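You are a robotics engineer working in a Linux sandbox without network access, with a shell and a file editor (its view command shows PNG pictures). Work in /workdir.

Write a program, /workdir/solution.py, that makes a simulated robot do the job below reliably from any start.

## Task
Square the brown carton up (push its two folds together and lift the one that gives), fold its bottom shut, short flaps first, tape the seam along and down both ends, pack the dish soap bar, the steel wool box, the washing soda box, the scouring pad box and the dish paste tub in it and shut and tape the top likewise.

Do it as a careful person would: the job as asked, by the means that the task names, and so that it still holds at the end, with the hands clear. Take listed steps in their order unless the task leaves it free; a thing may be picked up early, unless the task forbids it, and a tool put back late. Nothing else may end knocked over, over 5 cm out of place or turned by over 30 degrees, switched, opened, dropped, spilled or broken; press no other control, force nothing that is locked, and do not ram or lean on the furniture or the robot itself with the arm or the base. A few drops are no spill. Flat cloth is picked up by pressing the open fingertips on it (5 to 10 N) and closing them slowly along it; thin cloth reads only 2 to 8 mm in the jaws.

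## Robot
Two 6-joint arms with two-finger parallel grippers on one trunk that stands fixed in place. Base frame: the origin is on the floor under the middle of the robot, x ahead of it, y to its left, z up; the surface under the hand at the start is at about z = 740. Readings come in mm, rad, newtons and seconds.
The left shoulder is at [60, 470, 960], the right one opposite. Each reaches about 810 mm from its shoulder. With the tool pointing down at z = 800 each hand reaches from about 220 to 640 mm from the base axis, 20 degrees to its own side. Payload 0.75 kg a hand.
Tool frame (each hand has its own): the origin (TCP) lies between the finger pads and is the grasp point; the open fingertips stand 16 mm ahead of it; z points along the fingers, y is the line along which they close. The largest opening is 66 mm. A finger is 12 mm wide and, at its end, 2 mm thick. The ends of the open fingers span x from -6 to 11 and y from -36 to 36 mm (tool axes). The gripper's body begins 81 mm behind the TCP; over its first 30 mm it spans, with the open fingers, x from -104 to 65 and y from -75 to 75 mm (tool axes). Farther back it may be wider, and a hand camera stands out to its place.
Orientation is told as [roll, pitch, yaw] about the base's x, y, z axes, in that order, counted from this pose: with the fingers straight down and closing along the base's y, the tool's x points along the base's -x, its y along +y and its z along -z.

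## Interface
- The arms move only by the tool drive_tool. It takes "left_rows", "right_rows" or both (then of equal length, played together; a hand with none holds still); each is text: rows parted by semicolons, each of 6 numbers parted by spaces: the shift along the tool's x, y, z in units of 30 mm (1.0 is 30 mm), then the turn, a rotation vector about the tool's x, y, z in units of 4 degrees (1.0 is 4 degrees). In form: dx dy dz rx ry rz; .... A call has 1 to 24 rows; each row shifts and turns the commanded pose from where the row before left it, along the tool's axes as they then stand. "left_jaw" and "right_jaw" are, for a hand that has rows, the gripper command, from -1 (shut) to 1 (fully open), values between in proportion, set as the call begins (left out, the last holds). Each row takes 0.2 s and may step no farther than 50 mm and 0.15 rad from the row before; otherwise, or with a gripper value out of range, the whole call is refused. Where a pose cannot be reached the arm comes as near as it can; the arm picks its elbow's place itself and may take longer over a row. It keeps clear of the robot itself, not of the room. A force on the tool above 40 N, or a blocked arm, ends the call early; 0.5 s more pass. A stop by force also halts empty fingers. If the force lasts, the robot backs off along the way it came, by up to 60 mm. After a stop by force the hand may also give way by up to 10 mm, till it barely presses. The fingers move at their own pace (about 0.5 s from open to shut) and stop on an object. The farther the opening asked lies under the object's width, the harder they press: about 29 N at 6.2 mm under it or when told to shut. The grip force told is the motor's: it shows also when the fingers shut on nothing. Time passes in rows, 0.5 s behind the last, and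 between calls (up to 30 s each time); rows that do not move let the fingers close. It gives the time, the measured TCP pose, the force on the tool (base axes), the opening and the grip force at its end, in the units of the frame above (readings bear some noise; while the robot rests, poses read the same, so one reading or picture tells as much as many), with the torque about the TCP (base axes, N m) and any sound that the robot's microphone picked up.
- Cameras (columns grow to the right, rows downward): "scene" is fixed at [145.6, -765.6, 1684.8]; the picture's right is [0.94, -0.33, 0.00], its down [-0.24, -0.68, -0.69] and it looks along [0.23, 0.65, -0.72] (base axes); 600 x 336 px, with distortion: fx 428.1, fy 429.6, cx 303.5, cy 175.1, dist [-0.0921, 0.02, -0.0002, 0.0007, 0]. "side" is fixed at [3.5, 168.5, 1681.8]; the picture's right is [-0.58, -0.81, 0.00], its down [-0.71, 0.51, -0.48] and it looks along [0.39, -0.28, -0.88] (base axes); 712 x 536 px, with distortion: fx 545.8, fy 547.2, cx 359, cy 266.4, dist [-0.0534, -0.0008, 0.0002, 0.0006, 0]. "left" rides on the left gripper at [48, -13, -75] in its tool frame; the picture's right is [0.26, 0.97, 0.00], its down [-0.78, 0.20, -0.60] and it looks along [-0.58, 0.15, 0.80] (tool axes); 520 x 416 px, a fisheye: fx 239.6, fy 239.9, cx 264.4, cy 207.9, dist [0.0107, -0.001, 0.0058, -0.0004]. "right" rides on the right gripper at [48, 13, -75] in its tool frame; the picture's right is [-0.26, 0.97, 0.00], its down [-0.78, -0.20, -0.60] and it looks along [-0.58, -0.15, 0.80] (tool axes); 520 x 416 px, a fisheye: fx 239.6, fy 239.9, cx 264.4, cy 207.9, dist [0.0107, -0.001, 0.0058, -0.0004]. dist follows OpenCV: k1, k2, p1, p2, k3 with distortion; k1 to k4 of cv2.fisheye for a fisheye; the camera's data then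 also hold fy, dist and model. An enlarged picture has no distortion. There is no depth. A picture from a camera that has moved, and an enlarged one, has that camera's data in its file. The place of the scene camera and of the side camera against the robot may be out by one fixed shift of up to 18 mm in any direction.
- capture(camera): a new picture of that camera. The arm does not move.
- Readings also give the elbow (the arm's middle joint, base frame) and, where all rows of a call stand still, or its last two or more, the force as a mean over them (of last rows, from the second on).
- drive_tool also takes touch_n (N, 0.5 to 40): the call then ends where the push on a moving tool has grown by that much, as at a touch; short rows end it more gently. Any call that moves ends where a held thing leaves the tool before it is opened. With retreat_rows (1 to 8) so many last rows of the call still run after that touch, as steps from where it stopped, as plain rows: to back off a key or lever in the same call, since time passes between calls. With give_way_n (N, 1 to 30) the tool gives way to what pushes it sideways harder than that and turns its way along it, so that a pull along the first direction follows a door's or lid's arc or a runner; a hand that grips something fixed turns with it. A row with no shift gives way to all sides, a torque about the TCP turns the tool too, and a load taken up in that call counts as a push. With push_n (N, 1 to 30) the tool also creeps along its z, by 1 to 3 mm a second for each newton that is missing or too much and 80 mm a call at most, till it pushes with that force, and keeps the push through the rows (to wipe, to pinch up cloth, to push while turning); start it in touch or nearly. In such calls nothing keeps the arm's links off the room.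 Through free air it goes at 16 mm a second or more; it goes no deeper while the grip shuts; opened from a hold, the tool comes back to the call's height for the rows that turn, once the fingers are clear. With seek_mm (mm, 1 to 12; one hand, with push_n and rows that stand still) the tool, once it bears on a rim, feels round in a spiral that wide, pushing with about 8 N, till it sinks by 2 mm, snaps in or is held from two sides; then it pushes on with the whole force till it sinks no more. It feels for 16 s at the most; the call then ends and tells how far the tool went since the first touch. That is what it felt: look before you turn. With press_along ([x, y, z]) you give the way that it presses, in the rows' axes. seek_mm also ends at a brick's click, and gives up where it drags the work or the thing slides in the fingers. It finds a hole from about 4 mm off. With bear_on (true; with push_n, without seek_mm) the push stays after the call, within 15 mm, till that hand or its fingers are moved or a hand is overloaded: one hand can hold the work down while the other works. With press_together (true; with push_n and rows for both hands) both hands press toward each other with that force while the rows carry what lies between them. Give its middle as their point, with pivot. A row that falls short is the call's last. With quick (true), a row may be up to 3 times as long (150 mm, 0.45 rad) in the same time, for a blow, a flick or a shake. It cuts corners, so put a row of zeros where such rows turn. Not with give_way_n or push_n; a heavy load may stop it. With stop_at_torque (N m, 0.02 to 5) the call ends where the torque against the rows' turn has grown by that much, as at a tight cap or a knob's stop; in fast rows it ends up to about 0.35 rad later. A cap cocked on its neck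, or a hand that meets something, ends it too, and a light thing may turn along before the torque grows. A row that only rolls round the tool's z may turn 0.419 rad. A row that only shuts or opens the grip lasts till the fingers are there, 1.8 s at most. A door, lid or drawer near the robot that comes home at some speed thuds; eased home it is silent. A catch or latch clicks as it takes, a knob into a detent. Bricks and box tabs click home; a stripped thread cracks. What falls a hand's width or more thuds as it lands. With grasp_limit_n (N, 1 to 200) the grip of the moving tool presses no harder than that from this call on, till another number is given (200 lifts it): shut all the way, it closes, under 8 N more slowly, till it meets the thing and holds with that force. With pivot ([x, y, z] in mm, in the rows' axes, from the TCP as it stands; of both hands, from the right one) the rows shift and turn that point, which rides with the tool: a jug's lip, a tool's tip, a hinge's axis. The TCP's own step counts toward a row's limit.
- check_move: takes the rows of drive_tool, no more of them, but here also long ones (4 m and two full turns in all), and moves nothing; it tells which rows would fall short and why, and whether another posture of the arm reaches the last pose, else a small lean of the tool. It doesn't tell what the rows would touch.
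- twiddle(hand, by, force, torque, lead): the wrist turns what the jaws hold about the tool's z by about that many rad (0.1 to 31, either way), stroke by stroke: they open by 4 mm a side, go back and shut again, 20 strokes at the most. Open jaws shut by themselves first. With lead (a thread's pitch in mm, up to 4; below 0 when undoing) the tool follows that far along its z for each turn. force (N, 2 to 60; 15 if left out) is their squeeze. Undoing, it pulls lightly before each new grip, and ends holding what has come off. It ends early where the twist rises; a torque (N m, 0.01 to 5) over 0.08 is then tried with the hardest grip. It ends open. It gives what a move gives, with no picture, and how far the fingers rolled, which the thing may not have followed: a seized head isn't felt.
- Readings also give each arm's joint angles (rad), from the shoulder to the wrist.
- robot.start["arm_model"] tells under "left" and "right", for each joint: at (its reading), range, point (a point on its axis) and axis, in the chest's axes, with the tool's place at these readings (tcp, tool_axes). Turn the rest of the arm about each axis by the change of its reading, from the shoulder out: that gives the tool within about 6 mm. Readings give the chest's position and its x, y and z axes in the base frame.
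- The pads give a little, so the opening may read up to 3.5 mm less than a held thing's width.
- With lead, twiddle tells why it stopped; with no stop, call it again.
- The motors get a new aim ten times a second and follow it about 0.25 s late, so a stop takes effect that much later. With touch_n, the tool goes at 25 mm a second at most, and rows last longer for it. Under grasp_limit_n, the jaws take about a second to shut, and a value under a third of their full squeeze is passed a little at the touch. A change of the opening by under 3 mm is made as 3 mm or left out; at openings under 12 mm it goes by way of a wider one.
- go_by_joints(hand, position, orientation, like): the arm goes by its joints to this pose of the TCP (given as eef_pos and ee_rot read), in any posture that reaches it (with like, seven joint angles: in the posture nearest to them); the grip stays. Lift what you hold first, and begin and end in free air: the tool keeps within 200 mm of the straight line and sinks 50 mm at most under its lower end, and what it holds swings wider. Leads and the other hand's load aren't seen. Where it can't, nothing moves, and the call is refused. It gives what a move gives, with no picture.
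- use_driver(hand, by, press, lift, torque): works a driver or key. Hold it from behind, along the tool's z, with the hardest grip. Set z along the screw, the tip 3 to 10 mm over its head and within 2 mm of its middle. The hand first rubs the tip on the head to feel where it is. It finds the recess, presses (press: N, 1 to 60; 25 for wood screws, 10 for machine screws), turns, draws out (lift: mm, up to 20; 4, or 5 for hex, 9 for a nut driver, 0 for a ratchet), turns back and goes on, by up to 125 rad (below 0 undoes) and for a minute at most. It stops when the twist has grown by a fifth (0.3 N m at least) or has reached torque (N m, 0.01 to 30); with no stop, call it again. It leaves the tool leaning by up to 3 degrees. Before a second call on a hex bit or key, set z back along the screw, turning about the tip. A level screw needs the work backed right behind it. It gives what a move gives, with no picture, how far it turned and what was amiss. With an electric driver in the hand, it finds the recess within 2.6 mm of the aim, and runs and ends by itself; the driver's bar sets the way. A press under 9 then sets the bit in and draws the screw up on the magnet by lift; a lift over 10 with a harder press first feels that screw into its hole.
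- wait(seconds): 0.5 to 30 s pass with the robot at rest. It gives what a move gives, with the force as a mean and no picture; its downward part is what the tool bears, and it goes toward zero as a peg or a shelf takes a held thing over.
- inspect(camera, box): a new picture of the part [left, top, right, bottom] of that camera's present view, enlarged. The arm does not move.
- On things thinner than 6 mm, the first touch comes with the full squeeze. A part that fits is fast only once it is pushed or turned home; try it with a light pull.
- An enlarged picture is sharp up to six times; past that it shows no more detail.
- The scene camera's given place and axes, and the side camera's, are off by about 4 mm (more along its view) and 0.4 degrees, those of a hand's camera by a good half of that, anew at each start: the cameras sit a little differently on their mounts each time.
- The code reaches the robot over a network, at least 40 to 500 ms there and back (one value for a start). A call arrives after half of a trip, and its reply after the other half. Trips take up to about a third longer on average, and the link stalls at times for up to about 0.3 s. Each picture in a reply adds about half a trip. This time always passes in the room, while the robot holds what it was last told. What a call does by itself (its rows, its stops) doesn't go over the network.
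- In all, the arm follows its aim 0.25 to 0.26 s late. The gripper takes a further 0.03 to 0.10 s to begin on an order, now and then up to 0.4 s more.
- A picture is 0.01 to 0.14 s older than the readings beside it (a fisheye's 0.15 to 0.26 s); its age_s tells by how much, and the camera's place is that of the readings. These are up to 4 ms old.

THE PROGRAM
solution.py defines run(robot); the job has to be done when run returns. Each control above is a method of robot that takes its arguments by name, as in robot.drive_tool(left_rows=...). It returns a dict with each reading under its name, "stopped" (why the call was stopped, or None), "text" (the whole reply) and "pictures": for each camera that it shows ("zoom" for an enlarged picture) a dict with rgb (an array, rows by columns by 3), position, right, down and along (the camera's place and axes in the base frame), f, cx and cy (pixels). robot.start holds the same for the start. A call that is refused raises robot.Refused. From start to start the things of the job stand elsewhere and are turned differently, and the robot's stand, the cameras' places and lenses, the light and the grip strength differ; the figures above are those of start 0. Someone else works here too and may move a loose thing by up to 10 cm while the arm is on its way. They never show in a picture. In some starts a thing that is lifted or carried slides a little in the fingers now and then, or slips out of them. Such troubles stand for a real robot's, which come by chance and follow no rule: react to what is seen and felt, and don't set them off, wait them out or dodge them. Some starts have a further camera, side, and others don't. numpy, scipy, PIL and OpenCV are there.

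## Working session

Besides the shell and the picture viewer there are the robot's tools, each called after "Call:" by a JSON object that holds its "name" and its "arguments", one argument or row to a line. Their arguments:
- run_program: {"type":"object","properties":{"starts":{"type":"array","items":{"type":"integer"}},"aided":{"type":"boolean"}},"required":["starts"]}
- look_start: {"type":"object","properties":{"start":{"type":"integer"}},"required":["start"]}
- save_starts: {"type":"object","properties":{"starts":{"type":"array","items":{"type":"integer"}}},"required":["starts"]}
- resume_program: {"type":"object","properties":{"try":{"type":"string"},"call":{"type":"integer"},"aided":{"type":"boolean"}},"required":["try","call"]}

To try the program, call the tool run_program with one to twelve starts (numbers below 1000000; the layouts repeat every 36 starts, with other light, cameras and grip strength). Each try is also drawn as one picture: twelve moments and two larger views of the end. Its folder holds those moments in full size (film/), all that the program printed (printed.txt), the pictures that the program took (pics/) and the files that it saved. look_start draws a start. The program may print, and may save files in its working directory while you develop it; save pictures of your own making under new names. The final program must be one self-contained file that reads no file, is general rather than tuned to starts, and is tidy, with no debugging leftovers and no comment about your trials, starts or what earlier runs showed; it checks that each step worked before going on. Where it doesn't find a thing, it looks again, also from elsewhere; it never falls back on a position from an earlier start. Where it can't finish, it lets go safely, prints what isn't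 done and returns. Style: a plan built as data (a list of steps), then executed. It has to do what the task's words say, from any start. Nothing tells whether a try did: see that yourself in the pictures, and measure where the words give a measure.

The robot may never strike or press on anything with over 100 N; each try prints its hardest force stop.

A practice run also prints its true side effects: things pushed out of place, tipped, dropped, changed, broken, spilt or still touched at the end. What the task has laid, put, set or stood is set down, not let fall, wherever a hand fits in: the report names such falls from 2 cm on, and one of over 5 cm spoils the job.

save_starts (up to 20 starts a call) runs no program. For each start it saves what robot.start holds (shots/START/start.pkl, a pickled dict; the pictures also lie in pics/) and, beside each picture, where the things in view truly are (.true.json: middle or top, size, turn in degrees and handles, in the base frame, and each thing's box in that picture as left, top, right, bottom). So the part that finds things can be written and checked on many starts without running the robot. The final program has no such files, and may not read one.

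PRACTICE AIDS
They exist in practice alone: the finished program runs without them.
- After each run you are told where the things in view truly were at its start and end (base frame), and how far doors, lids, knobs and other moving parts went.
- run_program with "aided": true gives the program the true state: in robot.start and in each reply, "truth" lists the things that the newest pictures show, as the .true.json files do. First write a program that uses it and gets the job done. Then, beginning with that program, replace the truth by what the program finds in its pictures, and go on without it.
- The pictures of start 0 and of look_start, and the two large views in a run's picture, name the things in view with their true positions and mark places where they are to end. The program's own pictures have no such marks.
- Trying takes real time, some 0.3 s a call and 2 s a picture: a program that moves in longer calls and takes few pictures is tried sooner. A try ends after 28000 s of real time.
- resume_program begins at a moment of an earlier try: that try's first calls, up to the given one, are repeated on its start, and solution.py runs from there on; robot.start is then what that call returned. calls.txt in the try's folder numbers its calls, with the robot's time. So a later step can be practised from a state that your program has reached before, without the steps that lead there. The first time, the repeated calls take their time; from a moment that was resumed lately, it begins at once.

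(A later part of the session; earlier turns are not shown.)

```bash
cd /workdir && cat src/a_geometry.py src/b_arms.py src/c_rig.py
```

```text
"""Square up a flat carton, tape its bottom, pack five things in it and tape its top."""
from contextlib import suppress

import cv2
import numpy as np

# ---------------------------------------------------------------- geometry

X, Y, Z = np.eye(3)
TABLE = 740.0
HANDS = ("left", "right")
SIDES = {"left": 1, "right": -1}


class Trouble(Exception):
    """A step cannot go on."""


def require(condition, complaint):
    if not condition:
        raise Trouble(complaint)


def vec(*values):
    return np.array(values, float)


def unit(v):
    return np.asarray(v, float) / np.linalg.norm(v)


def capped(v, length):
    return v * min(1, length / (np.linalg.norm(v) + 1e-9))


def sin(degrees):
    return np.sin(np.radians(degrees))


def cos(degrees):
    return np.cos(np.radians(degrees))


def wrap(degrees, period=360):
    return (degrees + period / 2) % period - period / 2


def heading(degrees):
    return vec(cos(degrees), sin(degrees), 0)


def bearing(v):
    return np.degrees(np.arctan2(v[1], v[0]))


def at_height(p, z):
    return vec(p[0], p[1], z)


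def rot_exp(v):
    return cv2.Rodrigues(np.asarray(v, float))[0]


def rot_log(R):
    v = vec(R[2, 1] - R[1, 2], R[0, 2] - R[2, 0], R[1, 0] - R[0, 1]) / 2
    s, c = np.linalg.norm(v), (np.trace(R) - 1) / 2
    if s < 1e-6:
        return v if c > 0 else cv2.Rodrigues(R)[0].ravel()
    return v * np.arctan2(s, c) / s


def turn(axis, degrees):
    return rot_exp(unit(axis) * np.radians(degrees))


def about_y(a):
    c, s = np.cos(a), np.sin(a)
    return np.array([[c, 0, s], [0, 1, 0], [-s, 0, c]])


def about_z(a):
    c, s = np.cos(a), np.sin(a)
    return np.array([[c, -s, 0], [s, c, 0], [0, 0, 1]])


def tool_frame(fingers, closing):
    """The hand's axes, given the way its fingers point and the line along which they close."""
    z = unit(fingers)
    y = unit(closing - z * (closing @ z))
    return np.c_[np.cross(y, z), y, z]


def pointing(azimuth, dip):
    """An upright hand whose fingers point toward the azimuth, dipped below the level."""
    return tool_frame(heading(azimuth) * cos(dip) - Z * sin(dip), heading(azimuth + 90))


def on_edge(azimuth, dip, side=1):
    """The same hand rolled a quarter turn, so that the flat of a fingertip is what touches."""
    return pointing(azimuth, dip) @ about_z(side * np.pi / 2)


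class Spot:
    """A place on the table with a heading; s runs along the heading and t to its left."""

    def __init__(self, centre, yaw):
        self.centre, self.yaw = at_height(centre, 0), yaw
        self.along, self.across = heading(yaw), heading(yaw + 90)

    def at(self, s, t, z):
        return self.centre + s * self.along + t * self.across + z * Z

    def place(self, points):
        return self.centre + points @ np.array([self.along, self.across, Z])

    def local(self, point):
        return (point - self.centre) @ np.c_[self.along, self.across, Z]

    def toward(self, other, share):
        return Spot(self.centre + share * (other.centre - self.centre), self.yaw + share * wrap(other.yaw - self.yaw))

    def near(self, other, mm, degrees):
        return np.linalg.norm(self.centre - other.centre) < mm and abs(wrap(self.yaw - other.yaw)) < degrees


# ---------------------------------------------------------------- arms

TIP = vec(3, 0, 16)                                    # fingertips in the tool frame
JOINT_STIFFNESS = vec(150, 200, 350, 55, 150, 20)      # N m / rad
JOINT_LAG = vec(2.5, 8, 7, 1, 4, 2) / 1000             # rad lost to friction
SHOULDER_LIFT = vec(0, 1, 0, 0, 0, 0)                  # the joint that carries the arm's weight
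NO_PUSH = np.zeros(6)
HAND_DOWN = np.diag([-1.0, 1, -1])
WRIST_BENT = vec(0, 0, 0, 0, 1, 0)                     # picks the usual one of the two wrist postures


class Arm:
    """Kinematics of one arm, and what it was last told."""

    def __init__(self, name, start):
        model = start["arm_model"][name]
        used = [0, 1, 3, 4, 5, 6]
        points = np.array(model["point"])[used]
        self.name = name
        self.shoulder = points[1] + start["chest position"]
        self.limits = np.array(model["range"])[used]
        self.upper = np.linalg.norm(points[2] - points[1])
        self.fore = np.linalg.norm(points[4] - points[2])
        self.hand = np.linalg.norm(np.array(model["tcp"]) - points[4])
        self.crank = np.arcsin(59.6 / self.upper)      # the upper arm is cranked forward
        self.signs = vec(-1, 1, 1, -1, 1, -1) if name == "left" else np.ones(6)   # the left arm counts mirrored
        self.set_errors(np.zeros(17))
        self.trim = np.zeros(6)
        self.way = np.zeros(6)                         # the way each joint last moved
        self.push = NO_PUSH
        self.told = self.aim_q = None

    def set_errors(self, errors):
        """How the real arm departs from its drawing: in its joints, at its base and in its camera's seat."""
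        self.errors, self.offset, self.base_shift, self.seat_shift = errors, errors[:6], errors[8:11], errors[14:]
        self.base_tilt, self.seat_turn = rot_exp([*errors[6:8], 0]), rot_exp(errors[11:14])

    def true_pose(self, q):
        """Where the tool truly is at these motor angles."""
        p, R = self.forward(q + self.offset)
        return self.shoulder + self.base_shift + self.base_tilt @ (p - self.shoulder), self.base_tilt @ R

    def true_angles(self, p, R, near=WRIST_BENT):
        """The motor angles that truly bring the tool to the pose."""
        p = self.shoulder + (p - self.shoulder - self.base_shift) @ self.base_tilt
        return self.inverse(p, self.base_tilt.T @ R, near) - self.offset

    def chain(self, q):
        base = about_z(q[0])
        upper = base @ about_y(q[1] + self.crank)
        fore = base @ about_y(q[1] + q[2])
        rolled = fore @ about_z(q[3])
        R = rolled @ about_y(q[4]) @ about_z(q[5])
        elbow = self.shoulder + self.upper * upper[:, 2]
        wrist = elbow + self.fore * fore[:, 2]
        points = [self.shoulder, self.shoulder, elbow, wrist, wrist, wrist]
        axes = [Z, base[:, 1], base[:, 1], fore[:, 2], rolled[:, 1], R[:, 2]]
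        return wrist + self.hand * R[:, 2], R, np.array(points), np.array(axes)

    def forward(self, q):
        return self.chain(q)[:2]

    def stretch(self, p, R):
        return np.linalg.norm(p - self.hand * R[:, 2] - self.shoulder)

    def solutions(self, p, R):
        """Both wrist postures that give the pose, whether or not the joints allow them."""
        w = p - self.hand * R[:, 2] - self.shoulder
        span = min(np.linalg.norm(w), self.upper + self.fore - 1e-6)
        bend = np.arccos((span ** 2 - self.upper ** 2 - self.fore ** 2) / (2 * self.upper * self.fore))
        lead = np.arctan2(self.fore * np.sin(bend), self.upper + self.fore * np.cos(bend))
        q0 = np.arctan2(w[1], w[0])
        q1 = np.arctan2(np.hypot(w[0], w[1]), w[2]) - lead - self.crank
        q2 = bend + self.crank
        M = (about_z(q0) @ about_y(q1 + q2)).T @ R
        pitch = np.arccos(np.clip(M[2, 2], -1, 1))
        return [vec(q0, q1, q2, np.arctan2(s * M[1, 2], s * M[0, 2]), s * pitch,
                    np.arctan2(s * M[2, 1], -s * M[2, 0])) for s in (1, -1)]

    def inverse(self, p, R, near):
        return min(self.solutions(p, R), key=lambda q: abs(q[3] - near[3]) + 3 * abs(q[4] - near[4]))

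    def room(self, q):
        """How far (rad) the posture is from the nearest joint limit."""
        return min((q - self.limits[:, 0]).min(), (self.limits[:, 1] - q).min())

    def reaches(self, waypoint, stretch=572):
        """Whether the arm gets there within its joints' limits and without straightening its wrist."""
        q = self.true_angles(*waypoint[:2])
        return self.stretch(*waypoint[:2]) < stretch and self.room(q) > 0.015 and abs(q[4]) > 0.14

    def command(self, q, way, push):
        """The pose to ask for so that the soft joints come to rest at q while the tool exerts push."""
        p, _, points, axes = self.chain(q)
        torque = np.cross(axes, p - points) @ push[:3] / 1000 + axes @ push[3:]
        load = SHOULDER_LIFT * 1.3e-3 * np.hypot(*(points[4] - self.shoulder)[:2]) / 62
        sag = 1.385 * load - SHOULDER_LIFT * 4.9e-3
        return self.forward(q + (JOINT_LAG + load) * way - sag + self.trim + torque / JOINT_STIFFNESS)


def wrench(R, point, force):
    """Force and moment at the TCP when a point of the tool exerts the force."""
    return np.r_[force, np.cross(R @ point, force) / 1000]


def way(place, R, force=(0, 0, 0), point=TIP):
    """A waypoint that brings a point of the tool to the place, where it exerts the force."""
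    return place - R @ point, R, wrench(R, point, force)


def shifted(waypoint, shift):
    return waypoint[0] + shift, waypoint[1], waypoint[2]


def looking(hand, target, azimuth, dip, distance, roll=0):
    """A waypoint at which the hand's camera sees the target past the open fingers."""
    toward = pointing(azimuth, dip)
    return way(target - distance * toward[:, 2], toward @ about_z(np.radians(roll)) @ about_y(np.radians(12)),
               point=vec(48, -13 * SIDES[hand], -75))


PARKED = {hand: looking(hand, vec(410, 30, 790), -70 * side, 46, 480) for hand, side in SIDES.items()}


class Rig:
    """Both arms, driven through waypoints in true coordinates."""

    def __init__(self, robot):
        self.robot, self.now = robot, robot.start
        self.arms = {hand: Arm(hand, robot.start) for hand in HANDS}
        self.sounds = ""
        for hand in HANDS:
            self.take_over(hand)

    def call(self, name, **arguments):
        reply = getattr(self.robot, name)(**arguments)
        if "left_eef_pos" in reply:
            self.now = reply
        self.sounds += " ".join(line for line in reply["text"].split("\n") if "heard" in line)
        return reply

    def reading(self, hand):
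        roll, pitch, yaw = self.now[hand + "_ee_rot"]
        R = about_z(yaw) @ about_y(pitch) @ rot_exp(X * roll) @ HAND_DOWN
        return vec(*self.now[hand + "_eef_pos"]), R

    def angles(self, hand):
        arm = self.arms[hand]
        return arm.inverse(*self.reading(hand), arm.signs * np.delete(self.now[hand + "_joint angles"], 2))

    def pose(self, hand):
        return self.arms[hand].true_pose(self.angles(hand))

    def tip(self, hand, point=TIP):
        p, R = self.pose(hand)
        return p + R @ point

    def force(self, hand):
        return vec(*self.now[hand + "_force"])

    def opening(self, hand):
        return self.now[hand + "_grip_width"]

    def aim(self, hand):
        arm = self.arms[hand]
        return (*arm.true_pose(arm.aim_q), arm.push)

    def aimed_tip(self, hand):
        p, R, _ = self.aim(hand)
        return p + R @ TIP

    def lag(self, hand):
        """How far the fingertips stand from where they were sent."""
        return self.tip(hand) - self.aimed_tip(hand)

    def take_over(self, hand):
        """Go on from the measured pose, which is what the robot is holding."""
        arm = self.arms[hand]
        arm.told, arm.aim_q = self.reading(hand), self.angles(hand)
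        arm.way, arm.push = np.zeros(6), NO_PUSH

    def leg(self, hand, start, q, goal):
        """The way between two waypoints, as a function of the share done: straight, or by the joints in a wide turn."""
        arm = self.arms[hand]
        spin = rot_log(start[1].T @ goal[1])
        change = arm.true_angles(*goal[:2]) - q

        def at(share):
            p, R = start[0] + (goal[0] - start[0]) * share, start[1] @ rot_exp(spin * share)
            if np.linalg.norm(spin) > 0.7 and 0 < share < 1:
                swung, R = arm.true_pose(q + change * share)
                p = at_height(swung, max(swung[2], p[2]))
            return p, R, start[2] + (goal[2] - start[2]) * share
        return at

    def move(self, left=(), right=(), step=30, spin=7, hold=0, jaws=None, **options):
        """Run the hands through their waypoints together. A stop on the way is a trouble."""
        routes = {hand: route for hand, route in zip(HANDS, (left, right)) if len(route)}
        rows = {hand: [(self.aim(hand), self.arms[hand].aim_q, self.arms[hand].way)] for hand in routes}
        for index in range(max(map(len, routes.values()))):
            count, legs = 1, {}
            for hand, route in routes.items():
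                goal, (start, q, _) = route[min(index, len(route) - 1)], rows[hand][-1]
                legs[hand] = self.leg(hand, start, q, goal)
                marks = [legs[hand](share) for share in np.linspace(0, 1, 7)]
                for a, b in zip(marks, marks[1:]):
                    needs = (np.linalg.norm(b[0] - a[0]) / step, np.degrees(np.linalg.norm(rot_log(a[1].T @ b[1]))) / spin,
                             np.linalg.norm(b[2][:3] - a[2][:3]) / 4)
                    count = max(count, int(np.ceil(6 * max(needs) - 1e-6)))
            for hand in routes:
                for k in range(1, count + 1):
                    waypoint, (_, before, trend) = legs[hand](k / count), rows[hand][-1]
                    q = self.arms[hand].true_angles(*waypoint[:2], before)
                    rows[hand].append((waypoint, q, np.clip(trend + (q - before) / 0.005, -1, 1)))
        self.play({hand: found[1:] + found[-1:] * hold for hand, found in rows.items()}, jaws or {}, options)

    def play(self, rows, jaws, options):
        total = len(next(iter(rows.values())))
        for part in np.array_split(np.arange(total), -(-total // 24)):
            arguments = dict(options)
            for hand in rows:
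                arm, words = self.arms[hand], []
                for index in part:
                    (_, _, arm.push), arm.aim_q, arm.way = rows[hand][index]
                    (p, R), (goal_p, goal_R) = arm.told, arm.command(arm.aim_q, arm.way, arm.push)
                    shift, spin = capped(R.T @ (goal_p - p), 49), capped(rot_log(R.T @ goal_R), 0.148)
                    words.append(" ".join(f"{x:.5f}" for x in np.r_[shift / 30, np.degrees(spin) / 4]))
                    arm.told = p + R @ shift, R @ rot_exp(spin)
                arguments[hand + "_rows"] = ";".join(words)
                if hand in jaws:
                    arguments[hand + "_jaw"] = float(np.clip(jaws[hand] / 33 - 1, -1, 1))
            reply = self.call("drive_tool", **arguments)
            if reply["stopped"] or "out of reach" in reply["text"]:
                self.regain(rows, reply)
                return require(not reply["stopped"], f"a move was stopped: {reply['stopped']}")

    def regain(self, hands, reply):
        """After a call that ended early, make the robot hold a pose that is known."""
        if "now the measured one" in reply["text"]:
            holding = {hand: [self.aim(hand)] for hand in HANDS if hand not in hands and self.arms[hand].push.any()}
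            for hand in HANDS:
                self.take_over(hand)
            if holding:
                self.move(**holding, step=10)
            return
        for hand in hands:
            self.take_over(hand)
            with suppress(self.robot.Refused):
                self.call("go_by_joints", hand=hand, position=list(self.now[hand + "_eef_pos"]),
                          orientation=list(self.now[hand + "_ee_rot"]), like=list(self.now[hand + "_joint angles"]))

    def go(self, hand, *route, jaw=None, **options):
        self.move(**{hand: route}, jaws=None if jaw is None else {hand: jaw}, **options)

    def park(self, *hands):
        """Open the hands and bring them to where they are out of the way and see the work."""
        away = [hand for hand in hands or HANDS if np.linalg.norm(self.aim(hand)[0] - PARKED[hand][0]) > 1]
        if away:
            self.move(**{hand: [PARKED[hand]] for hand in away}, jaws=dict.fromkeys(away, 66), step=40, spin=8, hold=2)

    def both(self, *stages, **options):
        """Run both hands through stages, each a function from a hand's side (1 left, -1 right) to its waypoint."""
        self.move(**{hand: [stage(side) for stage in stages] for hand, side in SIDES.items()}, **options)

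    def shift(self, hand, by, **options):
        self.go(hand, shifted(self.aim(hand), by), **options)

    def grip(self, hand, width, **options):
        self.go(hand, self.aim(hand), jaw=width, hold=2, **options)

    def settle(self, *hands, within=1.5):
        """Work off what friction and sag have left of the way, in free air."""
        for _ in range(3):
            rows = {}
            for hand in hands:
                arm = self.arms[hand]
                if np.linalg.norm(self.pose(hand)[0] - self.aim(hand)[0]) > within:
                    error = arm.aim_q - self.angles(hand)
                    large = abs(error) > 0.0015
                    arm.trim = np.clip(arm.trim + error * large * np.where(error * arm.way > 0, 1, 0.5), -0.04, 0.04)
                    rows[hand] = [(self.aim(hand), arm.aim_q, np.where(large, np.sign(error), arm.way))] * 2
            if not rows:
                return
            self.play(rows, {}, {})

    def reach_down(self, hand, waypoint, slack=9):
        """Go the last way down. Tells whether the hand got there without landing on something."""
        self.go(hand, waypoint, step=9)
        arrived = self.lag(hand)[2] < slack
        self.note("reached", self.lag(hand))
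        if arrived:
            self.settle(hand)
        return arrived

    def note(self, *facts):
        pass

    def wait(self, seconds):
        self.call("wait", seconds=seconds)
```

```bash
cd /workdir && cat src/d_shapes.py src/e_views.py
```

```text
# ---------------------------------------------------------------- shapes
# A shape is a list of convex prisms; a prism is an array of its two end rings of corners.

BOARD, FLAP = 3.5, 70
HINGE_HEIGHTS = (50.75, 47.25)                         # long and short flaps, from the carton's middle
UPRIGHT, SHUT = (0, 0, 0, 0), (90, 90, 90, 90)         # flap angles: far, left, near, right
ON_FLAPS, ON_BOTTOM = TABLE + 172, TABLE + 102.75      # height of the upper long hinges of the standing carton
HALF_LENGTH, HALF_WIDTH, HALF_HEIGHT = 103.5, 73.5, 120.5   # outside, with the flaps out


def slab(corner, a, b, c):
    ring = corner + np.array([0 * a, a, a + b, b])
    return np.array([ring, ring + c])


def block(middle, size):
    return slab(middle - size / 2, *np.diag(size))


def drum(foot, radius, height):
    ring = foot + 1.006 * radius * np.array([heading(angle) for angle in range(0, 360, 15)])
    return np.array([ring, ring + height * Z])


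def carton(fold, upper, lower):
    """Walls and flaps about the carton's middle, its axis along z; fold is the angle between the walls."""
    slant = 70 * heading(180 - fold)
    corners = [-100 * X - slant, 100 * X - slant, 100 * X + slant, -100 * X + slant]
    panels = []
    for k, (a, b) in enumerate(zip(corners, corners[1:] + corners[:1])):
        run, half = unit(b - a), HINGE_HEIGHTS[k % 2]
        out = vec(run[1], -run[0], 0)
        panels.append(slab(a - half * Z, b - a, 2 * half * Z, BOARD * out))
        for up, angle in ((Z, upper[k]), (-Z, lower[k])):
            face = out * cos(angle) + up * sin(angle)
            panels.append(slab(a + 3 * run + half * up + BOARD / 2 * (out - face), b - a - 6 * run,
                               FLAP * (up * cos(angle) - out * sin(angle)), BOARD * face))
    return panels


def lying_carton(fold):
    return [panel[..., [0, 2, 1]] + (TABLE + BOARD + 70 * sin(fold)) * Z for panel in carton(fold, UPRIGHT, UPRIGHT)]


def standing_carton(hinge, upper, fold=90, far_foot=0, near_foot=0):
    """The carton with its upper long hinges at that height: on its open flaps, which may lean, or on a closed end."""
    lower = (far_foot, 0, near_foot, 0) if hinge == ON_FLAPS else SHUT
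    return [panel + (hinge - HINGE_HEIGHTS[0]) * Z for panel in carton(fold, upper, lower)]


# The gun's own axes are those of a Spot at the middle of its roll, headed toward its roller, as it lies on its side.
ROLLER, GUN_WEIGHT_AT = vec(107.6, -61, 769), vec(-17, -11, 769)
HANDLE_END, HANDLE_SIDE = -189, -25.5
ON_RIM = turn(Y, 26) @ turn(X, -90)


def lying_gun():
    """The red parts of the tape gun."""
    return [drum(793.5 * Z, 37.3, 1), block(vec(-125, -26, 769), vec(127, 18.5, 35))]


def upright_gun():
    """The red parts of the gun as a fall may leave it: on the rim of its roll, with the handle in the air."""
    return [(prism - 769 * Z) @ ON_RIM.T + (TABLE + 54) * Z for prism in lying_gun()]


def gun_bulk():
    """Roughly the room that the whole lying gun takes."""
    return [drum(TABLE * Z, 58, 58), block(vec(75, -30, 768), vec(100, 95, 56)), block(vec(-120, -26, 768), vec(146, 28, 48))]


class Good:
    """One of the things to pack: its size, the colours of its label's ground and ink, and how well a picture has to match."""

    def __init__(self, name, size, ground, ink, likeness, is_round=False):
        self.name, self.size, self.is_round = name, vec(*size), is_round
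        self.ground, self.ink, self.likeness = vec(*ground), vec(*ink), likeness

    def shape(self):
        if self.is_round:
            return [drum(TABLE * Z, self.size[0] / 2, self.size[2])]
        return [block((TABLE + self.size[2] / 2) * Z, self.size)]

    def on_its_side(self):
        return Good(self.name, self.size[[0, 2, 1]], self.ground, self.ink, self.likeness)

    def label(self, s, t):
        """How far these points of its top lie outside the rim, and their colour: two lines of text and a band."""
        half = self.size / 2
        outside = np.hypot(s, t) - half[0] if self.is_round else np.maximum(abs(s) - half[0], abs(t) - half[1])
        s, t = (abs(s) / 19, t / 14) if self.is_round else (abs(s) / half[0], t / half[1])
        inked = sum(share * (abs(t - middle) < tall) * (s < wide)
                    for share, middle, tall, wide in ((0.65, 0.44, 0.24, 0.86), (0.3, -0.16, 0.14, 0.42), (1, -0.83, 0.2, 1.03)))
        return outside, self.ground + inked[..., None] * (self.ink - self.ground)


WHITE, GREEN = (220, 228, 226), (88, 155, 102)
SOAP = Good("dish soap bar", (80, 50, 30), (225, 228, 105), GREEN, 0.5)
WOOL = Good("steel wool box", (75, 50, 40), (90, 140, 215), WHITE, 0.66)
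SODA = Good("washing soda box", (70, 45, 36), (205, 85, 75), WHITE, 0.72)
PADS = Good("scouring pad box", (80, 50, 38), WHITE, GREEN, 0.55)
TUB = Good("dish paste tub", (57, 57, 38), (235, 165, 80), (125, 80, 60), 0.6, is_round=True)
GOODS = (SODA, TUB, PADS, WOOL, SOAP)                  # the easiest to tell first


def solids(shape, spot):
    return [spot.place(prism) for prism in shape]


def placed(shape, pose):
    return solids(shape, Spot(pose[:2], pose[2]))


def edge_points(shape, spacing):
    """Points along all edges of a shape, as pairs of corner numbers and the share of the way between them."""
    pairs, first = [], 0
    for prism in shape:
        count = prism.shape[1]
        ring, following = first + np.arange(count), first + (np.arange(count) + 1) % count
        pairs += [np.c_[ring, following], np.c_[ring, following] + count, np.c_[ring, ring + count]]
        first += 2 * count
    pairs, corners = np.concatenate(pairs), corners_of(shape)
    counts = np.round(np.linalg.norm(corners[pairs[:, 0]] - corners[pairs[:, 1]], axis=1) / spacing + 0.1).astype(int)
    return np.repeat(pairs, counts, axis=0), np.concatenate([(np.arange(n) + 0.5) / max(n, 1) for n in counts])[:, None]


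def corners_of(shape):
    return np.concatenate([prism.reshape(-1, 3) for prism in shape])


def between(corners, pairs, shares):
    return corners[pairs[:, 0]] * (1 - shares) + corners[pairs[:, 1]] * shares


def struck(shape, eye, points, depth=np.inf):
    """Which of the rays from the eye through the points meet the shape, before that multiple of their length."""
    hit = np.zeros(len(points), bool)
    for ring, other in shape:
        cap = np.cross(ring[1] - ring[0], ring[2] - ring[1])
        normals = np.vstack([np.cross(np.roll(ring, -1, axis=0) - ring, other - ring), cap, cap])
        anchors = np.vstack([ring, ring[0], other[0]])
        normals *= np.sign(((anchors - (ring + other).mean(0) / 2) * normals).sum(1))[:, None]
        slopes = (points - eye) @ normals.T + 1e-9
        reach = ((anchors - eye) * normals).sum(1) / slopes
        enter = np.where(slopes < 0, reach, 0).max(1)
        hit |= enter < np.minimum(np.where(slopes > 0, reach, np.inf).min(1), depth)
    return hit


def covered(shape, points):
    """Which of the points lie over or under the shape."""
    return struck(shape, 1e6 * Z, points.reshape(-1, 3)).reshape(points.shape[:-1])


def outline(shape, eye, spacing, hidden_by=()):
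    """The edge points of a shape that stand against the background, and the way out from each."""
    pairs, shares = edge_points(shape, spacing)
    corners = corners_of(shape)
    out = np.cross(corners[pairs[:, 1]] - corners[pairs[:, 0]], between(corners, pairs, shares) - eye)
    out /= np.linalg.norm(out, axis=1)[:, None]
    pairs, shares, out = np.r_[pairs, pairs], np.r_[shares, shares], np.r_[out, -out]
    for margin in (0.3, 3.5):
        free = ~struck(shape, eye, between(corners, pairs, shares) + margin * out)
        pairs, shares, out = pairs[free], shares[free], out[free]
    free = ~struck(hidden_by, eye, between(corners, pairs, shares), 1)
    return pairs[free], shares[free], out[free]


# ---------------------------------------------------------------- pictures

ARM_ERRORS = np.r_[[0.04] * 6, [0.008] * 2, [3.0] * 3, [0.005] * 3, [2.5] * 3]   # their usual sizes
TABLE_TINT = vec(-0.17, -0.12)                         # log(R/G) and log(B/G) of the table top under white light
TABLE_COLOUR = vec(150, 180, 160)
MAP = np.stack(np.meshgrid(np.arange(170, 780, 3), np.arange(-560, 480, 3), TABLE, indexing="ij"), -1)[:, :, 0]
COLOURS = {                                            # hue and its spread (degrees), least and most saturation
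    "table": (215, 42, 0.10, 0.42), "card": (297, 36, 0.20, 0.95), "tape": (297, 25, 0.55, 9), "red": (353, 24, 0.42, 9),
}


def shades(rgb):
    """Colours as two tints and a brightness, on a scale of logarithms."""
    logs = np.log(rgb + 8)
    return np.stack([logs[..., 0] - logs[..., 1], logs[..., 2] - logs[..., 1], 1.2 * logs[..., 1]], -1)


def ramp(value, width):
    return np.clip(0.5 + value / width, 0, 1)


class View:
    """A picture from a hand's camera, and the joint readings that it was taken at."""

    def __init__(self, arm, angles, picture):
        self.arm, self.angles, self.lens = arm, angles, picture
        p, R = arm.forward(angles)
        self.seat = R.T @ (picture["position"] - p)
        self.facing = R.T @ np.c_[picture["right"], picture["down"], picture["along"]]
        self.locate()
        self.rgb = cv2.GaussianBlur(picture["rgb"].astype(np.float32), (0, 0), 0.7)
        self.shades = shades(self.rgb)

    def locate(self):
        p, R = self.arm.true_pose(self.angles)
        self.eye, self.axes = p + R @ (self.seat + self.arm.seat_shift), R @ self.arm.seat_turn @ self.facing

    def table_colour(self):
        """Tint and brightness of the bare table in this picture, if enough of it shows."""
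        grid = np.stack(np.meshgrid(np.arange(280, 740, 8), np.arange(-400, 240, 8), TABLE), -1).reshape(-1, 3)
        pixels = self.project(grid)
        tint, rgb = self.sample(self.shades, pixels)[:, :2], self.sample(self.rgb, pixels)
        bare = (tint[:, 0] < -0.05) & (tint[:, 0] > -0.4) & (tint[:, 1] < 0) & (tint[:, 1] > -0.35) & (rgb[:, 1] > 55)
        unclipped = bare & (rgb[:, 1] < 245)
        if bare.sum() > 100:
            return np.median(tint[unclipped if unclipped.sum() > 40 else bare], axis=0), np.median(rgb[bare, 1])

    def balance(self, table_tint, brightness):
        self.table = vec(*table_tint, 1.2 * np.log(brightness + 8))
        tint = self.shades[..., :2] - table_tint + TABLE_TINT
        self.hue = np.degrees(np.arctan2(tint[..., 1], tint[..., 0])).astype(np.float32)
        self.saturation = np.linalg.norm(tint, axis=2).astype(np.float32)
        dark = ((self.rgb.max(2) < 0.45 * brightness) & (self.saturation < 0.25)).astype(np.uint8)
        robot = cv2.morphologyEx(cv2.morphologyEx(dark, cv2.MORPH_OPEN, np.ones((5, 5))), cv2.MORPH_CLOSE, np.ones((9, 9)))
        self.blocked = cv2.dilate(robot, np.ones((5, 5))) > 0
        self.maps = {}

    def coloured(self, colours):
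        """How surely each pixel has one of the colours; not a number where the robot is in the way."""
        if colours == "not table":
            return 1 - self.coloured("table")
        if colours not in self.maps:
            names = colours.split()
            shares = [ramp(spread - abs(wrap(self.hue - hue)), 14) * ramp(self.saturation - least, 0.1)
                      * ramp(most - self.saturation, 0.1) for hue, spread, least, most in map(COLOURS.get, names)]
            self.maps[colours] = np.where(self.blocked, np.nan, np.max(shares, axis=0)).astype(np.float32)
        return self.maps[colours]

    def project(self, points):
        ray, lens = (points - self.eye) @ self.axes, self.lens
        radius = np.hypot(ray[..., 0], ray[..., 1]) + 1e-9
        angle = np.minimum(np.arctan2(radius, ray[..., 2]), 1.6)
        scale = angle * np.polyval([*lens["dist"][::-1], 1], angle ** 2) / radius
        return ray[..., :2] * scale[..., None] * [lens["f"], lens["fy"]] + [lens["cx"], lens["cy"]]

    @staticmethod
    def sample(image, pixels):
        grid = pixels.reshape(len(pixels), -1, 2).astype(np.float32)
        values = cv2.remap(image, grid, None, cv2.INTER_LINEAR, borderValue=(np.nan,) * 3)
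        return values.reshape(pixels.shape[:-1] + image.shape[2:])

    def share(self, colours, points):
        return self.sample(self.coloured(colours), self.project(points))

    def shades_at(self, points):
        """How the colours at the points differ from the table's."""
        return self.sample(self.shades, self.project(points)) - self.table + 0 * self.share("table", points)[..., None]

    def edges(self, colours, points, out, reach):
        """Look along the way out from each point for the place where the colour ends."""
        pixels = self.project(points)
        tangent = self.project(points + np.cross(out, points - self.eye) / 300) - pixels
        normals = tangent[:, ::-1] * [1, -1] / np.linalg.norm(tangent, axis=1)[:, None]
        normals *= np.sign(((self.project(points + out) - pixels) * normals).sum(1))[:, None]
        steps = np.arange(-reach - 4, reach + 5)
        profile = self.sample(self.coloured(colours), pixels[:, None] + steps[:, None] * normals[:, None])
        means = (profile[:, :-2] + profile[:, 1:-1] + profile[:, 2:]) / 3
        drop = means[:, :-4] - means[:, 4:]
        best = np.nan_to_num(drop * (1 - 0.3 * (steps[3:-3] / (reach + 1)) ** 2)).argmax(1)
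        pixels = pixels + steps[3:-3][best, None] * normals
        fine = np.arange(-3, 3.1, 0.5)
        change = np.linalg.norm(np.diff(self.sample(self.rgb, pixels[:, None] + fine[:, None] * normals[:, None]), axis=1), axis=2)
        weights = np.nan_to_num(change) ** 3 + 1e-6
        pixels += (weights @ (fine[1:] - 0.25) / weights.sum(1))[:, None] * normals
        return pixels, normals, drop[np.arange(len(best)), best] > 0.45, np.isfinite(drop[:, reach + 1])


def search(views, shape, colours, guess, span, turns, step):
    """The pose near the guess at which the shape's outline best parts the colour from the rest."""
    ticks = np.arange(-span, span + 1, step)
    shifts = np.stack(np.meshgrid(ticks, ticks, 0), -1).reshape(-1, 1, 3)
    found = []
    for yaw in guess[2] + np.array(turns):
        bodies, score, total = placed(shape, [*guess[:2], yaw]), 0, 1
        for view in views:
            pairs, shares, out = outline(bodies, view.eye, min(2.5 * step, 25))
            points = between(corners_of(bodies), pairs, shares) + shifts
            contrast = view.share(colours, points - step * out) - view.share(colours, points + step * out)
            score, total = score + np.nansum(contrast, axis=1), total + len(out)
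        found.append((score.max() / total, *(guess[:2] + shifts[score.argmax(), 0, :2]), yaw))
    return vec(*max(found)[1:]), max(found)[0]


def match(view, bodies, colours, reach, hidden_by=()):
    """Edge points of the bodies, where the picture shows them, and how many of them were in plain view."""
    pairs, shares, out = outline(bodies, view.eye, 6, hidden_by)
    if not len(out):
        return (pairs, shares, np.zeros((0, 2)), np.zeros((0, 2))), 0
    pixels, normals, found, in_view = view.edges(colours, between(corners_of(bodies), pairs, shares), out, reach)
    return (pairs[found], shares[found], pixels[found], normals[found]), in_view.sum()


def misses(view, corners, matches):
    pairs, shares, pixels, normals = matches
    return ((view.project(between(corners, pairs, shares)) - pixels) * normals).sum(1)


def adjust(errors, values, scales, tolerance, prior):
    """Least squares that shrugs off outliers and stays within about the scales of the prior."""
    for _ in range(2):
        error = errors(values)
        slopes = np.array([errors(values + nudge) - error for nudge in np.diag(scales / 1000)]).T * 1000
        change = np.zeros(len(values))
        for _ in range(8):
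            weighted = slopes.T / (tolerance ** 2 + (error + slopes @ change) ** 2) / 8
            change = -np.linalg.solve(weighted @ slopes + np.eye(len(values)), weighted @ error + (values - prior) / scales)
        values = values + change * scales
    return values


def refine(views, model, colours, values, scales, hidden_by=()):
    """Fit the model's values to the edges in the views. Gives them, and the share and count of edge points that agree."""
    prior = values
    for reach in (9, 5, 3):
        matched = [match(view, model(values), colours, reach, hidden_by) for view in views]

        def errors(trial):
            corners = corners_of(model(trial))
            return np.concatenate([misses(view, corners, matches) for view, (matches, _) in zip(views, matched)])

        values = adjust(errors, values, scales, reach / 3, prior)
    agreeing = (abs(errors(values)) < 2.5).sum()
    return values, agreeing / (1 + sum(count for _, count in matched)), agreeing
```

```bash
cd /workdir && cat src/g_eyes.py src/o_pack.py
```

```text
# ---------------------------------------------------------------- eyes
# A stance is where a camera looks from: azimuth off the arm's own line, dip, distance and roll.

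ALL_ROUND = ((-38, 58, 360), (-10, 62, 340, 75), (0, 68, 380), (38, 58, 360), (0, 62, 340, -75), (0, 55, 240))
WORK_AREA, GUN_AREA, GOODS_AREA = vec(420, 40, 745), vec(660, 40, 770), vec(500, -200, 760)


class Eyes:
    """Finds things with the cameras on the hands."""

    def __init__(self, rig):
        self.rig = rig
        self.tints = {hand: [] for hand in HANDS}
        self.table_near = self.table_left = self.bare = None

    def picture(self, hand):
        view = View(self.rig.arms[hand], self.rig.angles(hand), self.rig.call("capture", camera=hand)["pictures"][hand])
        tint, brightness = view.table_colour() or (None, 180)
        if tint is not None:
            self.tints[hand].append(tint)
        view.balance(np.median(self.tints[hand] or [TABLE_TINT], axis=0), brightness)
        return view

    def look(self, hand, target, stances, above=860):
        """Pictures of the target from as near the stances as the arm allows, the fingers above that height."""
        arm, views = self.rig.arms[hand], []
        for azimuth, dip, distance, *roll in stances:
            for dipped in sorted(range(30, 80, 3), key=lambda other: abs(other - dip)):
                waypoint = looking(hand, target, bearing(target - arm.shoulder) + SIDES[hand] * azimuth, dipped,
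                                   max(distance, (above + 100 - target[2]) / sin(dipped)), *roll)
                if arm.reaches(waypoint, 560):
                    self.rig.go(hand, waypoint, jaw=66, step=40, spin=8, hold=2)
                    views.append(self.picture(hand))
                    break
        return views

    def from_aside(self, hands):
        self.rig.park(*hands)
        return [self.picture(hand) for hand in hands]

    def survey(self):
        """Look at the flat carton and the gun from many sides, to learn how the arms truly stand. Gives both."""
        arms = self.rig.arms
        for target in (WORK_AREA, WORK_AREA + 40 * X, WORK_AREA + 50 * Y):
            views = self.from_aside(HANDS)
            for hand in HANDS:
                views += self.look(hand, target, ALL_ROUND) + self.look(hand, GUN_AREA, ((25, 45, 250), (0, 50, 330)))
                self.rig.park(hand)
            flat = search(views[2:6:2], lying_carton(2), "card", vec(*target[:2], 90), 180, range(-45, 46, 9), 20)[0]
            (flat,), _ = calibrate(views, arms, [(lying_carton(2), "card", flat)], rough=True)
            gun = search(views, lying_gun(), "red", vec(*GUN_AREA[:2], 90), 220, (-20, -10, 0, 10, 20), 10)[0]
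            poses, agreeing = calibrate(views, arms, [(lying_carton(2), "card", flat), (lying_gun(), "red", gun)], rough=False)
            if agreeing > 0.65:
                bare = bare_table(views)
                self.table_near, self.table_left = MAP[bare.sum(1) > 25, 0, 0].min(), MAP[0, bare.sum(0) > 50, 1].max()
                self.note("survey", views, flat, gun, poses, agreeing, self.table_near, self.table_left)
                return [Spot(pose[:2], pose[2]) for pose in poses]
        raise Trouble("the flat carton and the tape gun were not found")

    def fit(self, views, model, colours, guess, spreads, span, turns):
        """Fit a model, whose first three values are its pose, to the views. Gives how well it fits (0 to 1), and the values."""
        pose, step = guess[:3], max(7, span / 7)
        for reach, angles in ((span, turns), (1.5 * step, turns / 3)):
            pose = search(views, model(*guess[3:]), colours, pose, reach, np.linspace(-angles, angles, 7), step)[0]
            step = 5
        values, share, count = refine(views, lambda values: placed(model(*values[3:]), values[:3]), colours,
                                      np.r_[pose, guess[3:]], np.r_[20, 20, 10, spreads])
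        self.note("fit", views, values, share, count)
        return share * (count > 40), values

    def find(self, name, views, hands, above, model, colours, guess, variants=((),), spreads=()):
        """Find a thing near the guess in the views; failing that farther off, and then from elsewhere."""
        for stances in ((), ((20, 55, 330), (-25, 62, 340))):
            for hand in hands if stances else ():
                views = views[:len(views) * (hand != hands[0])] + self.look(hand, guess.at(0, 0, 790), stances, above)
                self.rig.park(hand)
            for span, turns in ((35, 9), (130, 30)):
                best = 0, None
                for variant in variants:
                    if best[0] < 0.85:
                        fit = self.fit(views, model, colours, vec(*guess.centre[:2], guess.yaw, *variant), spreads, span, turns)
                        best = max(best, fit, key=lambda pair: pair[0])
                if best[0] > 0.65:
                    return Spot(best[1][:2], best[1][2]), best[1][3:]
        raise Trouble(f"the {name} was not found")

    def flat_carton(self, guess):
        return self.find("flat carton", self.from_aside(HANDS), HANDS, 860, lambda: lying_carton(2), "card", guess)[0]

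    def tube(self, guess, folds):
        """The lying carton, and the angle between its walls, which is expected near one of the folds."""
        spot, (fold,) = self.find("lying carton", self.from_aside(HANDS), HANDS, 950, lying_carton, "card", guess,
                                  [[fold] for fold in folds], [15])
        return spot, fold

    def standing(self, guess, hinge, variants, hands):
        """The standing carton, and the angles of its upper flaps, which are expected near one of the variants."""
        spot, angles = self.find("standing carton", self.from_aside(hands), hands, hinge + 115,
                                 lambda *angles: standing_carton(hinge, angles[:4], *angles[4:]), "card", guess,
                                 [(*flaps, 90, 0, 0) for flaps in variants], (10, 10, 10, 10, 3, 5, 5))
        return spot, angles[:4]

    def tape_gaps(self, views, box, hinge):
        """How many places on the seam and the ends show no tape, which is more orange or shinier than the card beside it."""
        faces = [(side * box.along, [box.at(side * HALF_LENGTH, 0, hinge - down) for down in (10, 29, 48)]) for side in (1, -1)]
        faces.append((Z, [box.at(s, 0, hinge + BOARD) for s in range(-90, 91, 20)]))
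        gaps = 0
        for normal, points in faces:
            rows = np.array(points)[:, None] + np.outer(np.r_[-9:10:3, -50:-37:4, 38:51:4], box.across)
            looks = np.ma.masked_invalid([view.shades_at(rows) @ vec(1, -1, 1) for view in views])
            looks[[unit(view.eye - points[1]) @ normal < 0.3 for view in views]] = np.ma.masked
            contrast = (looks[..., :7].mean(2) - looks[..., 7:].mean(2)).max(0).filled(0)
            gaps += (contrast < 0.1).sum()
            self.note("tape", views, contrast)
        return gaps

    def gun(self, guess, hand, above):
        views = self.look(hand, guess.at(-50, 0, 775), ((-10, 55, 300),), above)
        return self.find("tape gun", views, [hand], above, lying_gun, "red", guess)[0]

    def held_gun(self, origin, axes):
        """How the gun sits in the right hand, from a guess: a point of the gun is at origin + axes @ point."""
        views = [self.picture(hand) for hand in HANDS]
        p, R = self.rig.pose("right")

        def seated(values):
            spin = rot_exp(values[:3])
            return TIP + spin @ (origin - TIP) + values[3:], spin @ axes

        def model(values):
            at, turned = seated(values)
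            return [p + (at + prism @ turned.T) @ R.T for prism in lying_gun()]

        fits = [refine(views, model, "red", vec(0, swing, 0, 0, 0, 0), vec(0.03, 0.15, 0.03, 8, 2, 8))
                for swing in (0, -0.08, 0.08, -0.2, 0.2)]
        values, share, count = max(fits, key=lambda fit: fit[2])
        self.note("held gun", views, values, share, count, p + R @ (seated(values)[0] + seated(values)[1] @ ROLLER))
        require(share > 0.3 and count > 30, "the tape gun is not seen hanging in the hand")
        return seated(values)

    def goods(self, wanted, others, above=860):
        """Where the wanted goods lie, among the other solids."""
        found = {}
        for stances in (((0, 70, 300), (-40, 55, 280)), ((30, 60, 280), (-15, 50, 250))):
            views = sum((self.look("right", GOODS_AREA + x * X, stances, above) for x in (-130, 120)), [])
            self.bare = bare_table(views)
            for good in wanted:
                if good not in found:
                    known = [solid for other, pose in found.items() for solid in placed(other.shape(), pose)]
                    pose, score = spot_good(views, good, GOODS_AREA, 280, others + known)
                    self.note(good.name, views, pose, score)
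                    if score > good.likeness:
                        found[good] = pose
            if len(found) == len(wanted):
                break
        return {good: Spot(pose[:2], pose[2]) for good, pose in found.items()}

    def good(self, good, guess, others):
        """Look closely at one of the goods; gives nothing if it is not near the guess."""
        views = []
        for stance in ((-25, 58, 220), (-50, 50, 260), (10, 60, 260)):
            views += self.look("right", guess.at(0, 0, 770), [stance], 880)
            for span in (30, 120) if views else ():
                pose, score = spot_good(views, good, guess.centre, span, others)
                self.note(good.name, views, pose, score)
                if score > good.likeness:
                    return Spot(pose[:2], pose[2])

    def still_shows(self, good, spot):
        """Whether the good lies where it was seen, under the right hand."""
        views = [self.picture("right")]
        pose, score = spot_good(views, good, spot.centre, 12, [])
        self.note("last " + good.name, views, pose, score, pose[:2] - spot.centre[:2])
        return score > good.likeness - 0.15 and Spot(pose[:2], spot.yaw).near(spot, 7, 1)

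    def note(self, tag, views, *facts):
        pass


# ---------------------------------------------------------------- the goods
# The hand fits into the carton only near its middle, leaning back, with its fingers closing along the seam.

CARRY_HEIGHT = 962
SQUEEZE = 18                                           # N; the full grip would crush a thin box


def grip_point(good):
    """How far beyond the middle of a good, and how far below its top, the fingers take it."""
    return (0, 13) if good.is_round else (good.size[0] / 2 - 14, 9)


def taking(good, spot, azimuth, lift=0):
    ahead, down = grip_point(good)
    return way(at_height(spot.centre, TABLE + good.size[2] - down + lift) + ahead * heading(azimuth),
               pointing(azimuth, 70 if good.is_round else 58))


def in_box(box, s, t, z, dip, lean=0):
    return way(box.at(s, -t, z), turn(box.across, -lean) @ pointing(box.yaw - 90, dip))


def outward(job, spot):
    return spot.centre - at_height(job.rig.arms["right"].shoulder, 0)


def above(job, good, spot, azimuth):
    """A waypoint over a good's place, clear of all that lies on the table."""
    back = np.interp(np.linalg.norm(outward(job, spot)), [400, 600], [0, 45])
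    return shifted(taking(good, spot, azimuth, 110), -back * unit(outward(job, spot)))


def look_for(job, wanted):
    return job.eyes.goods(wanted, job.bulk(job.goods.keys() - wanted), (job.hinge or 770) + 115)


def find_goods(job):
    """Look the goods' side of the table over. Those that are not seen keep their last known places."""
    job.goods |= look_for(job, [good for good in GOODS if good not in job.packed])


def holds(job, good):
    return abs(job.rig.opening("right") - good.size[1] + 1.5) < 5


def can_take(job, good, spot, azimuth, stretch):
    return all(job.rig.arms["right"].reaches(taking(good, spot, azimuth, lift), stretch + lift / 2) for lift in range(0, 90, 15))


def approach(job, good, spot):
    """The way that the fingers are to point, nearly along the good, and how much nearer it first has to come."""
    out = outward(job, spot)
    along = bearing(out) + (0 if good.is_round else wrap(spot.yaw - bearing(out) - 10, 180) + 10)
    return next(((along + turned, short) for short in range(0, 160, 5) for turned in (0, 6, -6, 12, -12, 18, -18)
                 if can_take(job, good, Spot(spot.centre - short * unit(out), 0), along + turned, 570)), (along, 0))


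def roll_back(job, good):
    """Look for the good lying on a long side, and roll it over with a fingertip toward where the table is bare."""
    lying = good.on_its_side()
    spot = look_for(job, [lying]).get(lying)
    require(spot and not good.is_round, f"the {good.name} was not found")
    toward = max((spot.across, -spot.across),
                 key=lambda side: job.eyes.bare[covered(solids(good.shape(), Spot(spot.centre + 50 * side, spot.yaw)), MAP)].sum())
    drag(job.rig, "right", spot.at(0, 0, TABLE + lying.size[2] + 2) + 5 * toward, 45 * toward, 4)
    job.goods[good] = Spot(spot.centre + 40 * toward, spot.yaw)


def take(job, good, spot, azimuth, depth, sure):
    """Reach for the good and lift it, unless a last look shows that it is gone. Tells whether it came along."""
    rig = job.rig
    rig.go("right", above(job, good, spot, azimuth), jaw=66)
    rig.go("right", taking(good, spot, azimuth, 25), step=15)
    rig.settle("right")
    if (sure or job.eyes.still_shows(good, spot)) and rig.reach_down("right", taking(good, spot, azimuth, -depth)):
        rig.grip("right", 0, grasp_limit_n=SQUEEZE)
        job.note("taken", at=spot.at(0, 0, 800))
    if holds(job, good):
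        job.put_down = lambda: holds(job, good) and set_down(job, good, spot, azimuth, depth)
    else:
        rig.grip("right", 66)
    rig.go("right", taking(good, spot, azimuth, 45), above(job, good, spot, azimuth), step=15)
    return holds(job, good)


def pick(job, good):
    """Take one of the goods off the table, drawing it nearer first if need be. Gives how much deeper than usual it is held."""
    missed = []
    for _ in range(7):
        spot = good in job.goods and job.eyes.good(good, job.goods[good], job.bulk(job.goods.keys() - {good}))
        if not spot:
            job.goods.pop(good, None)
            find_goods(job)
            spot = job.goods.get(good)
        if not spot:
            roll_back(job, good)
            continue
        job.goods[good], out = spot, outward(job, spot)
        azimuth, short = approach(job, good, spot)
        if short:
            slide = -(short + 15) * unit(out)
            drag(job.rig, "right", at_height(spot.centre, TABLE + good.size[2] + 2), slide, 4)
            job.goods[good] = Spot(spot.centre + slide, spot.yaw)
            continue
        before = sum(spot.near(other, 6, 181) for other in missed)
        depth = np.interp(before, [0, 3], [0, 9]) + np.interp(np.linalg.norm(out), [350, 550], [5, 0])
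        if take(job, good, spot, azimuth, depth, sure=before > 0):
            return depth
        missed.append(spot)
    raise Trouble(f"the {good.name} was not found or does not stay in the fingers")


def set_down(job, good, spot, azimuth, depth):
    rig = job.rig
    rig.go("right", above(job, good, spot, azimuth), taking(good, spot, azimuth, 45), step=20, spin=6)
    rig.settle("right")
    rig.go("right", taking(good, spot, azimuth, 10), taking(good, spot, azimuth, -depth - 2), step=9, hold=1)
    job.note("set down", at=spot.at(0, 0, 800))
    rig.grip("right", 66)
    job.goods[good], job.put_down = Spot(spot.centre, azimuth), None
    rig.go("right", taking(good, spot, azimuth, 45), above(job, good, spot, azimuth), step=20)


def work_area(job):
    """The room that the carton, the hands at its folds and the handle of the gun will need on the table."""
    ready = ready_place(job)
    guns = (job.gun, Spot(job.gun.centre, ready.yaw), job.gun.toward(ready, 0.5), ready)
    return (solids([drum(TABLE * Z, 145, 1)], job.station(0))
            + solids([block(TABLE * Z, vec(360, 250, 1)), block(TABLE * Z, vec(410, 100, 1))], job.flat_place())
            + [gun.place(block(vec(-130, HANDLE_SIDE, TABLE), vec(170, 84, 1))) for gun in guns])


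def free_place(job, good, area):
    """The nearest place outside the area where the table is bare and the fingers have room round the good, if any."""
    others = [solid for other, spot in job.goods.items() if other is not good for solid in solids(other.shape(), spot)]
    room, outside = (3 * cv2.distanceTransform(np.pad(free, 1).astype(np.uint8), cv2.DIST_L2, 5)[1:-1, 1:-1]
                     for free in (job.eyes.bare & ~covered(others, MAP), ~covered(area, MAP)))
    room = np.minimum(room, outside + 10)
    for needed in (46, 40):
        for place in sorted(MAP[::2, ::2][room[::2, ::2] > needed], key=lambda p: np.linalg.norm(p - job.goods[good].centre)):
            out = outward(job, Spot(place, 0))
            for turned in (0, -20, 20, -40, 40) if np.linalg.norm(out) > 320 else ():
                spot = Spot(place, bearing(out) + turned)
                ends = np.round((spot.place(np.outer([-16, 16], X)) - MAP[0, 0])[:, :2] / 3).astype(int)
                if (good.is_round or room[tuple(ends.T)].min() > needed) and can_take(job, good, spot, spot.yaw, 558):
                    return spot


def clear_work_area(job):
    """Set aside the goods that lie where the work is to be done."""
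    find_goods(job)
    area = work_area(job)
    for good in sorted(job.goods, key=lambda good: -job.goods[good].centre[0]):
        points = between(corners_of(solids(good.shape(), job.goods[good])), *edge_points(good.shape(), 12))
        spot = covered(area, points).any() and free_place(job, good, area)
        if spot:
            depth = pick(job, good)
            set_down(job, good, spot, spot.yaw, depth)
    job.rig.park()


def place_for_packing(job):
    """Turn the carton so that the right hand reaches into it over a long wall."""
    bring_box(job, job.station(180, 310))


def pack(job, good, s, t, z, dip):
    """Set one of the goods down in the carton, the fingertips at s along the seam, t beyond it and the height z."""
    rig = job.rig
    if good in job.packed:
        return
    pick(job, good)
    job.see_box(job.box, job.flaps, hands=["left"])
    require(job.box.near(job.station(180, 310), 35, 15), "the carton has been moved")
    box, lean, entry = job.box, 0.42 * s, max(68, dip + 2)
    outside = in_box(box, s / 4, -130, CARRY_HEIGHT, dip)
    descent = [in_box(box, s / 4, t - 30, CARRY_HEIGHT, dip), in_box(box, 0.7 * s, t - 22, 925, dip + 2, lean),
               in_box(box, 0.8 * s, t - 6, 885, entry - 2, lean), in_box(box, 0.85 * s, t - 3, 850, entry, lean),
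               in_box(box, 0.95 * s, t, z + 15, dip + 1, lean)]

    def withdraw():
        rig.go("right", *[stage for stage in descent[::-1] if stage[0][2] > rig.pose("right")[0][2]], outside, step=18)

    rig.go("right", outside, step=22, spin=6)
    require(holds(job, good), f"the {good.name} has slipped from the fingers")
    set_back, job.put_down = job.put_down, lambda: (withdraw(), set_back())
    rig.go("right", *descent[:2], step=20, spin=5)
    require(rig.reach_down("right", descent[2], slack=18), f"the {good.name} does not go into the carton")
    if holds(job, good):
        rig.go("right", *descent[3:], in_box(box, s, t, z, dip, lean), step=8, spin=3, hold=1)
        for aside in (-8, 8, 0):
            if rig.lag("right")[2] > 11:
                rig.go("right", in_box(box, s + aside, t, z - 4, dip, lean), step=4, hold=1)
    job.note("down")
    arrived, job.put_down = holds(job, good), None
    job.packed.append(good)
    del job.goods[good]
    rig.grip("right", min(66, good.size[1] + 14))
    job.note("let go")
    withdraw()
    if not arrived and look_for(job, [good]):
        job.packed.remove(good)
        raise Trouble(f"the {good.name} has fallen beside the carton")


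def place_for_closing(job):
    job.see_box(job.box, job.flaps)
    bring_box(job, job.station(90, 375))
```

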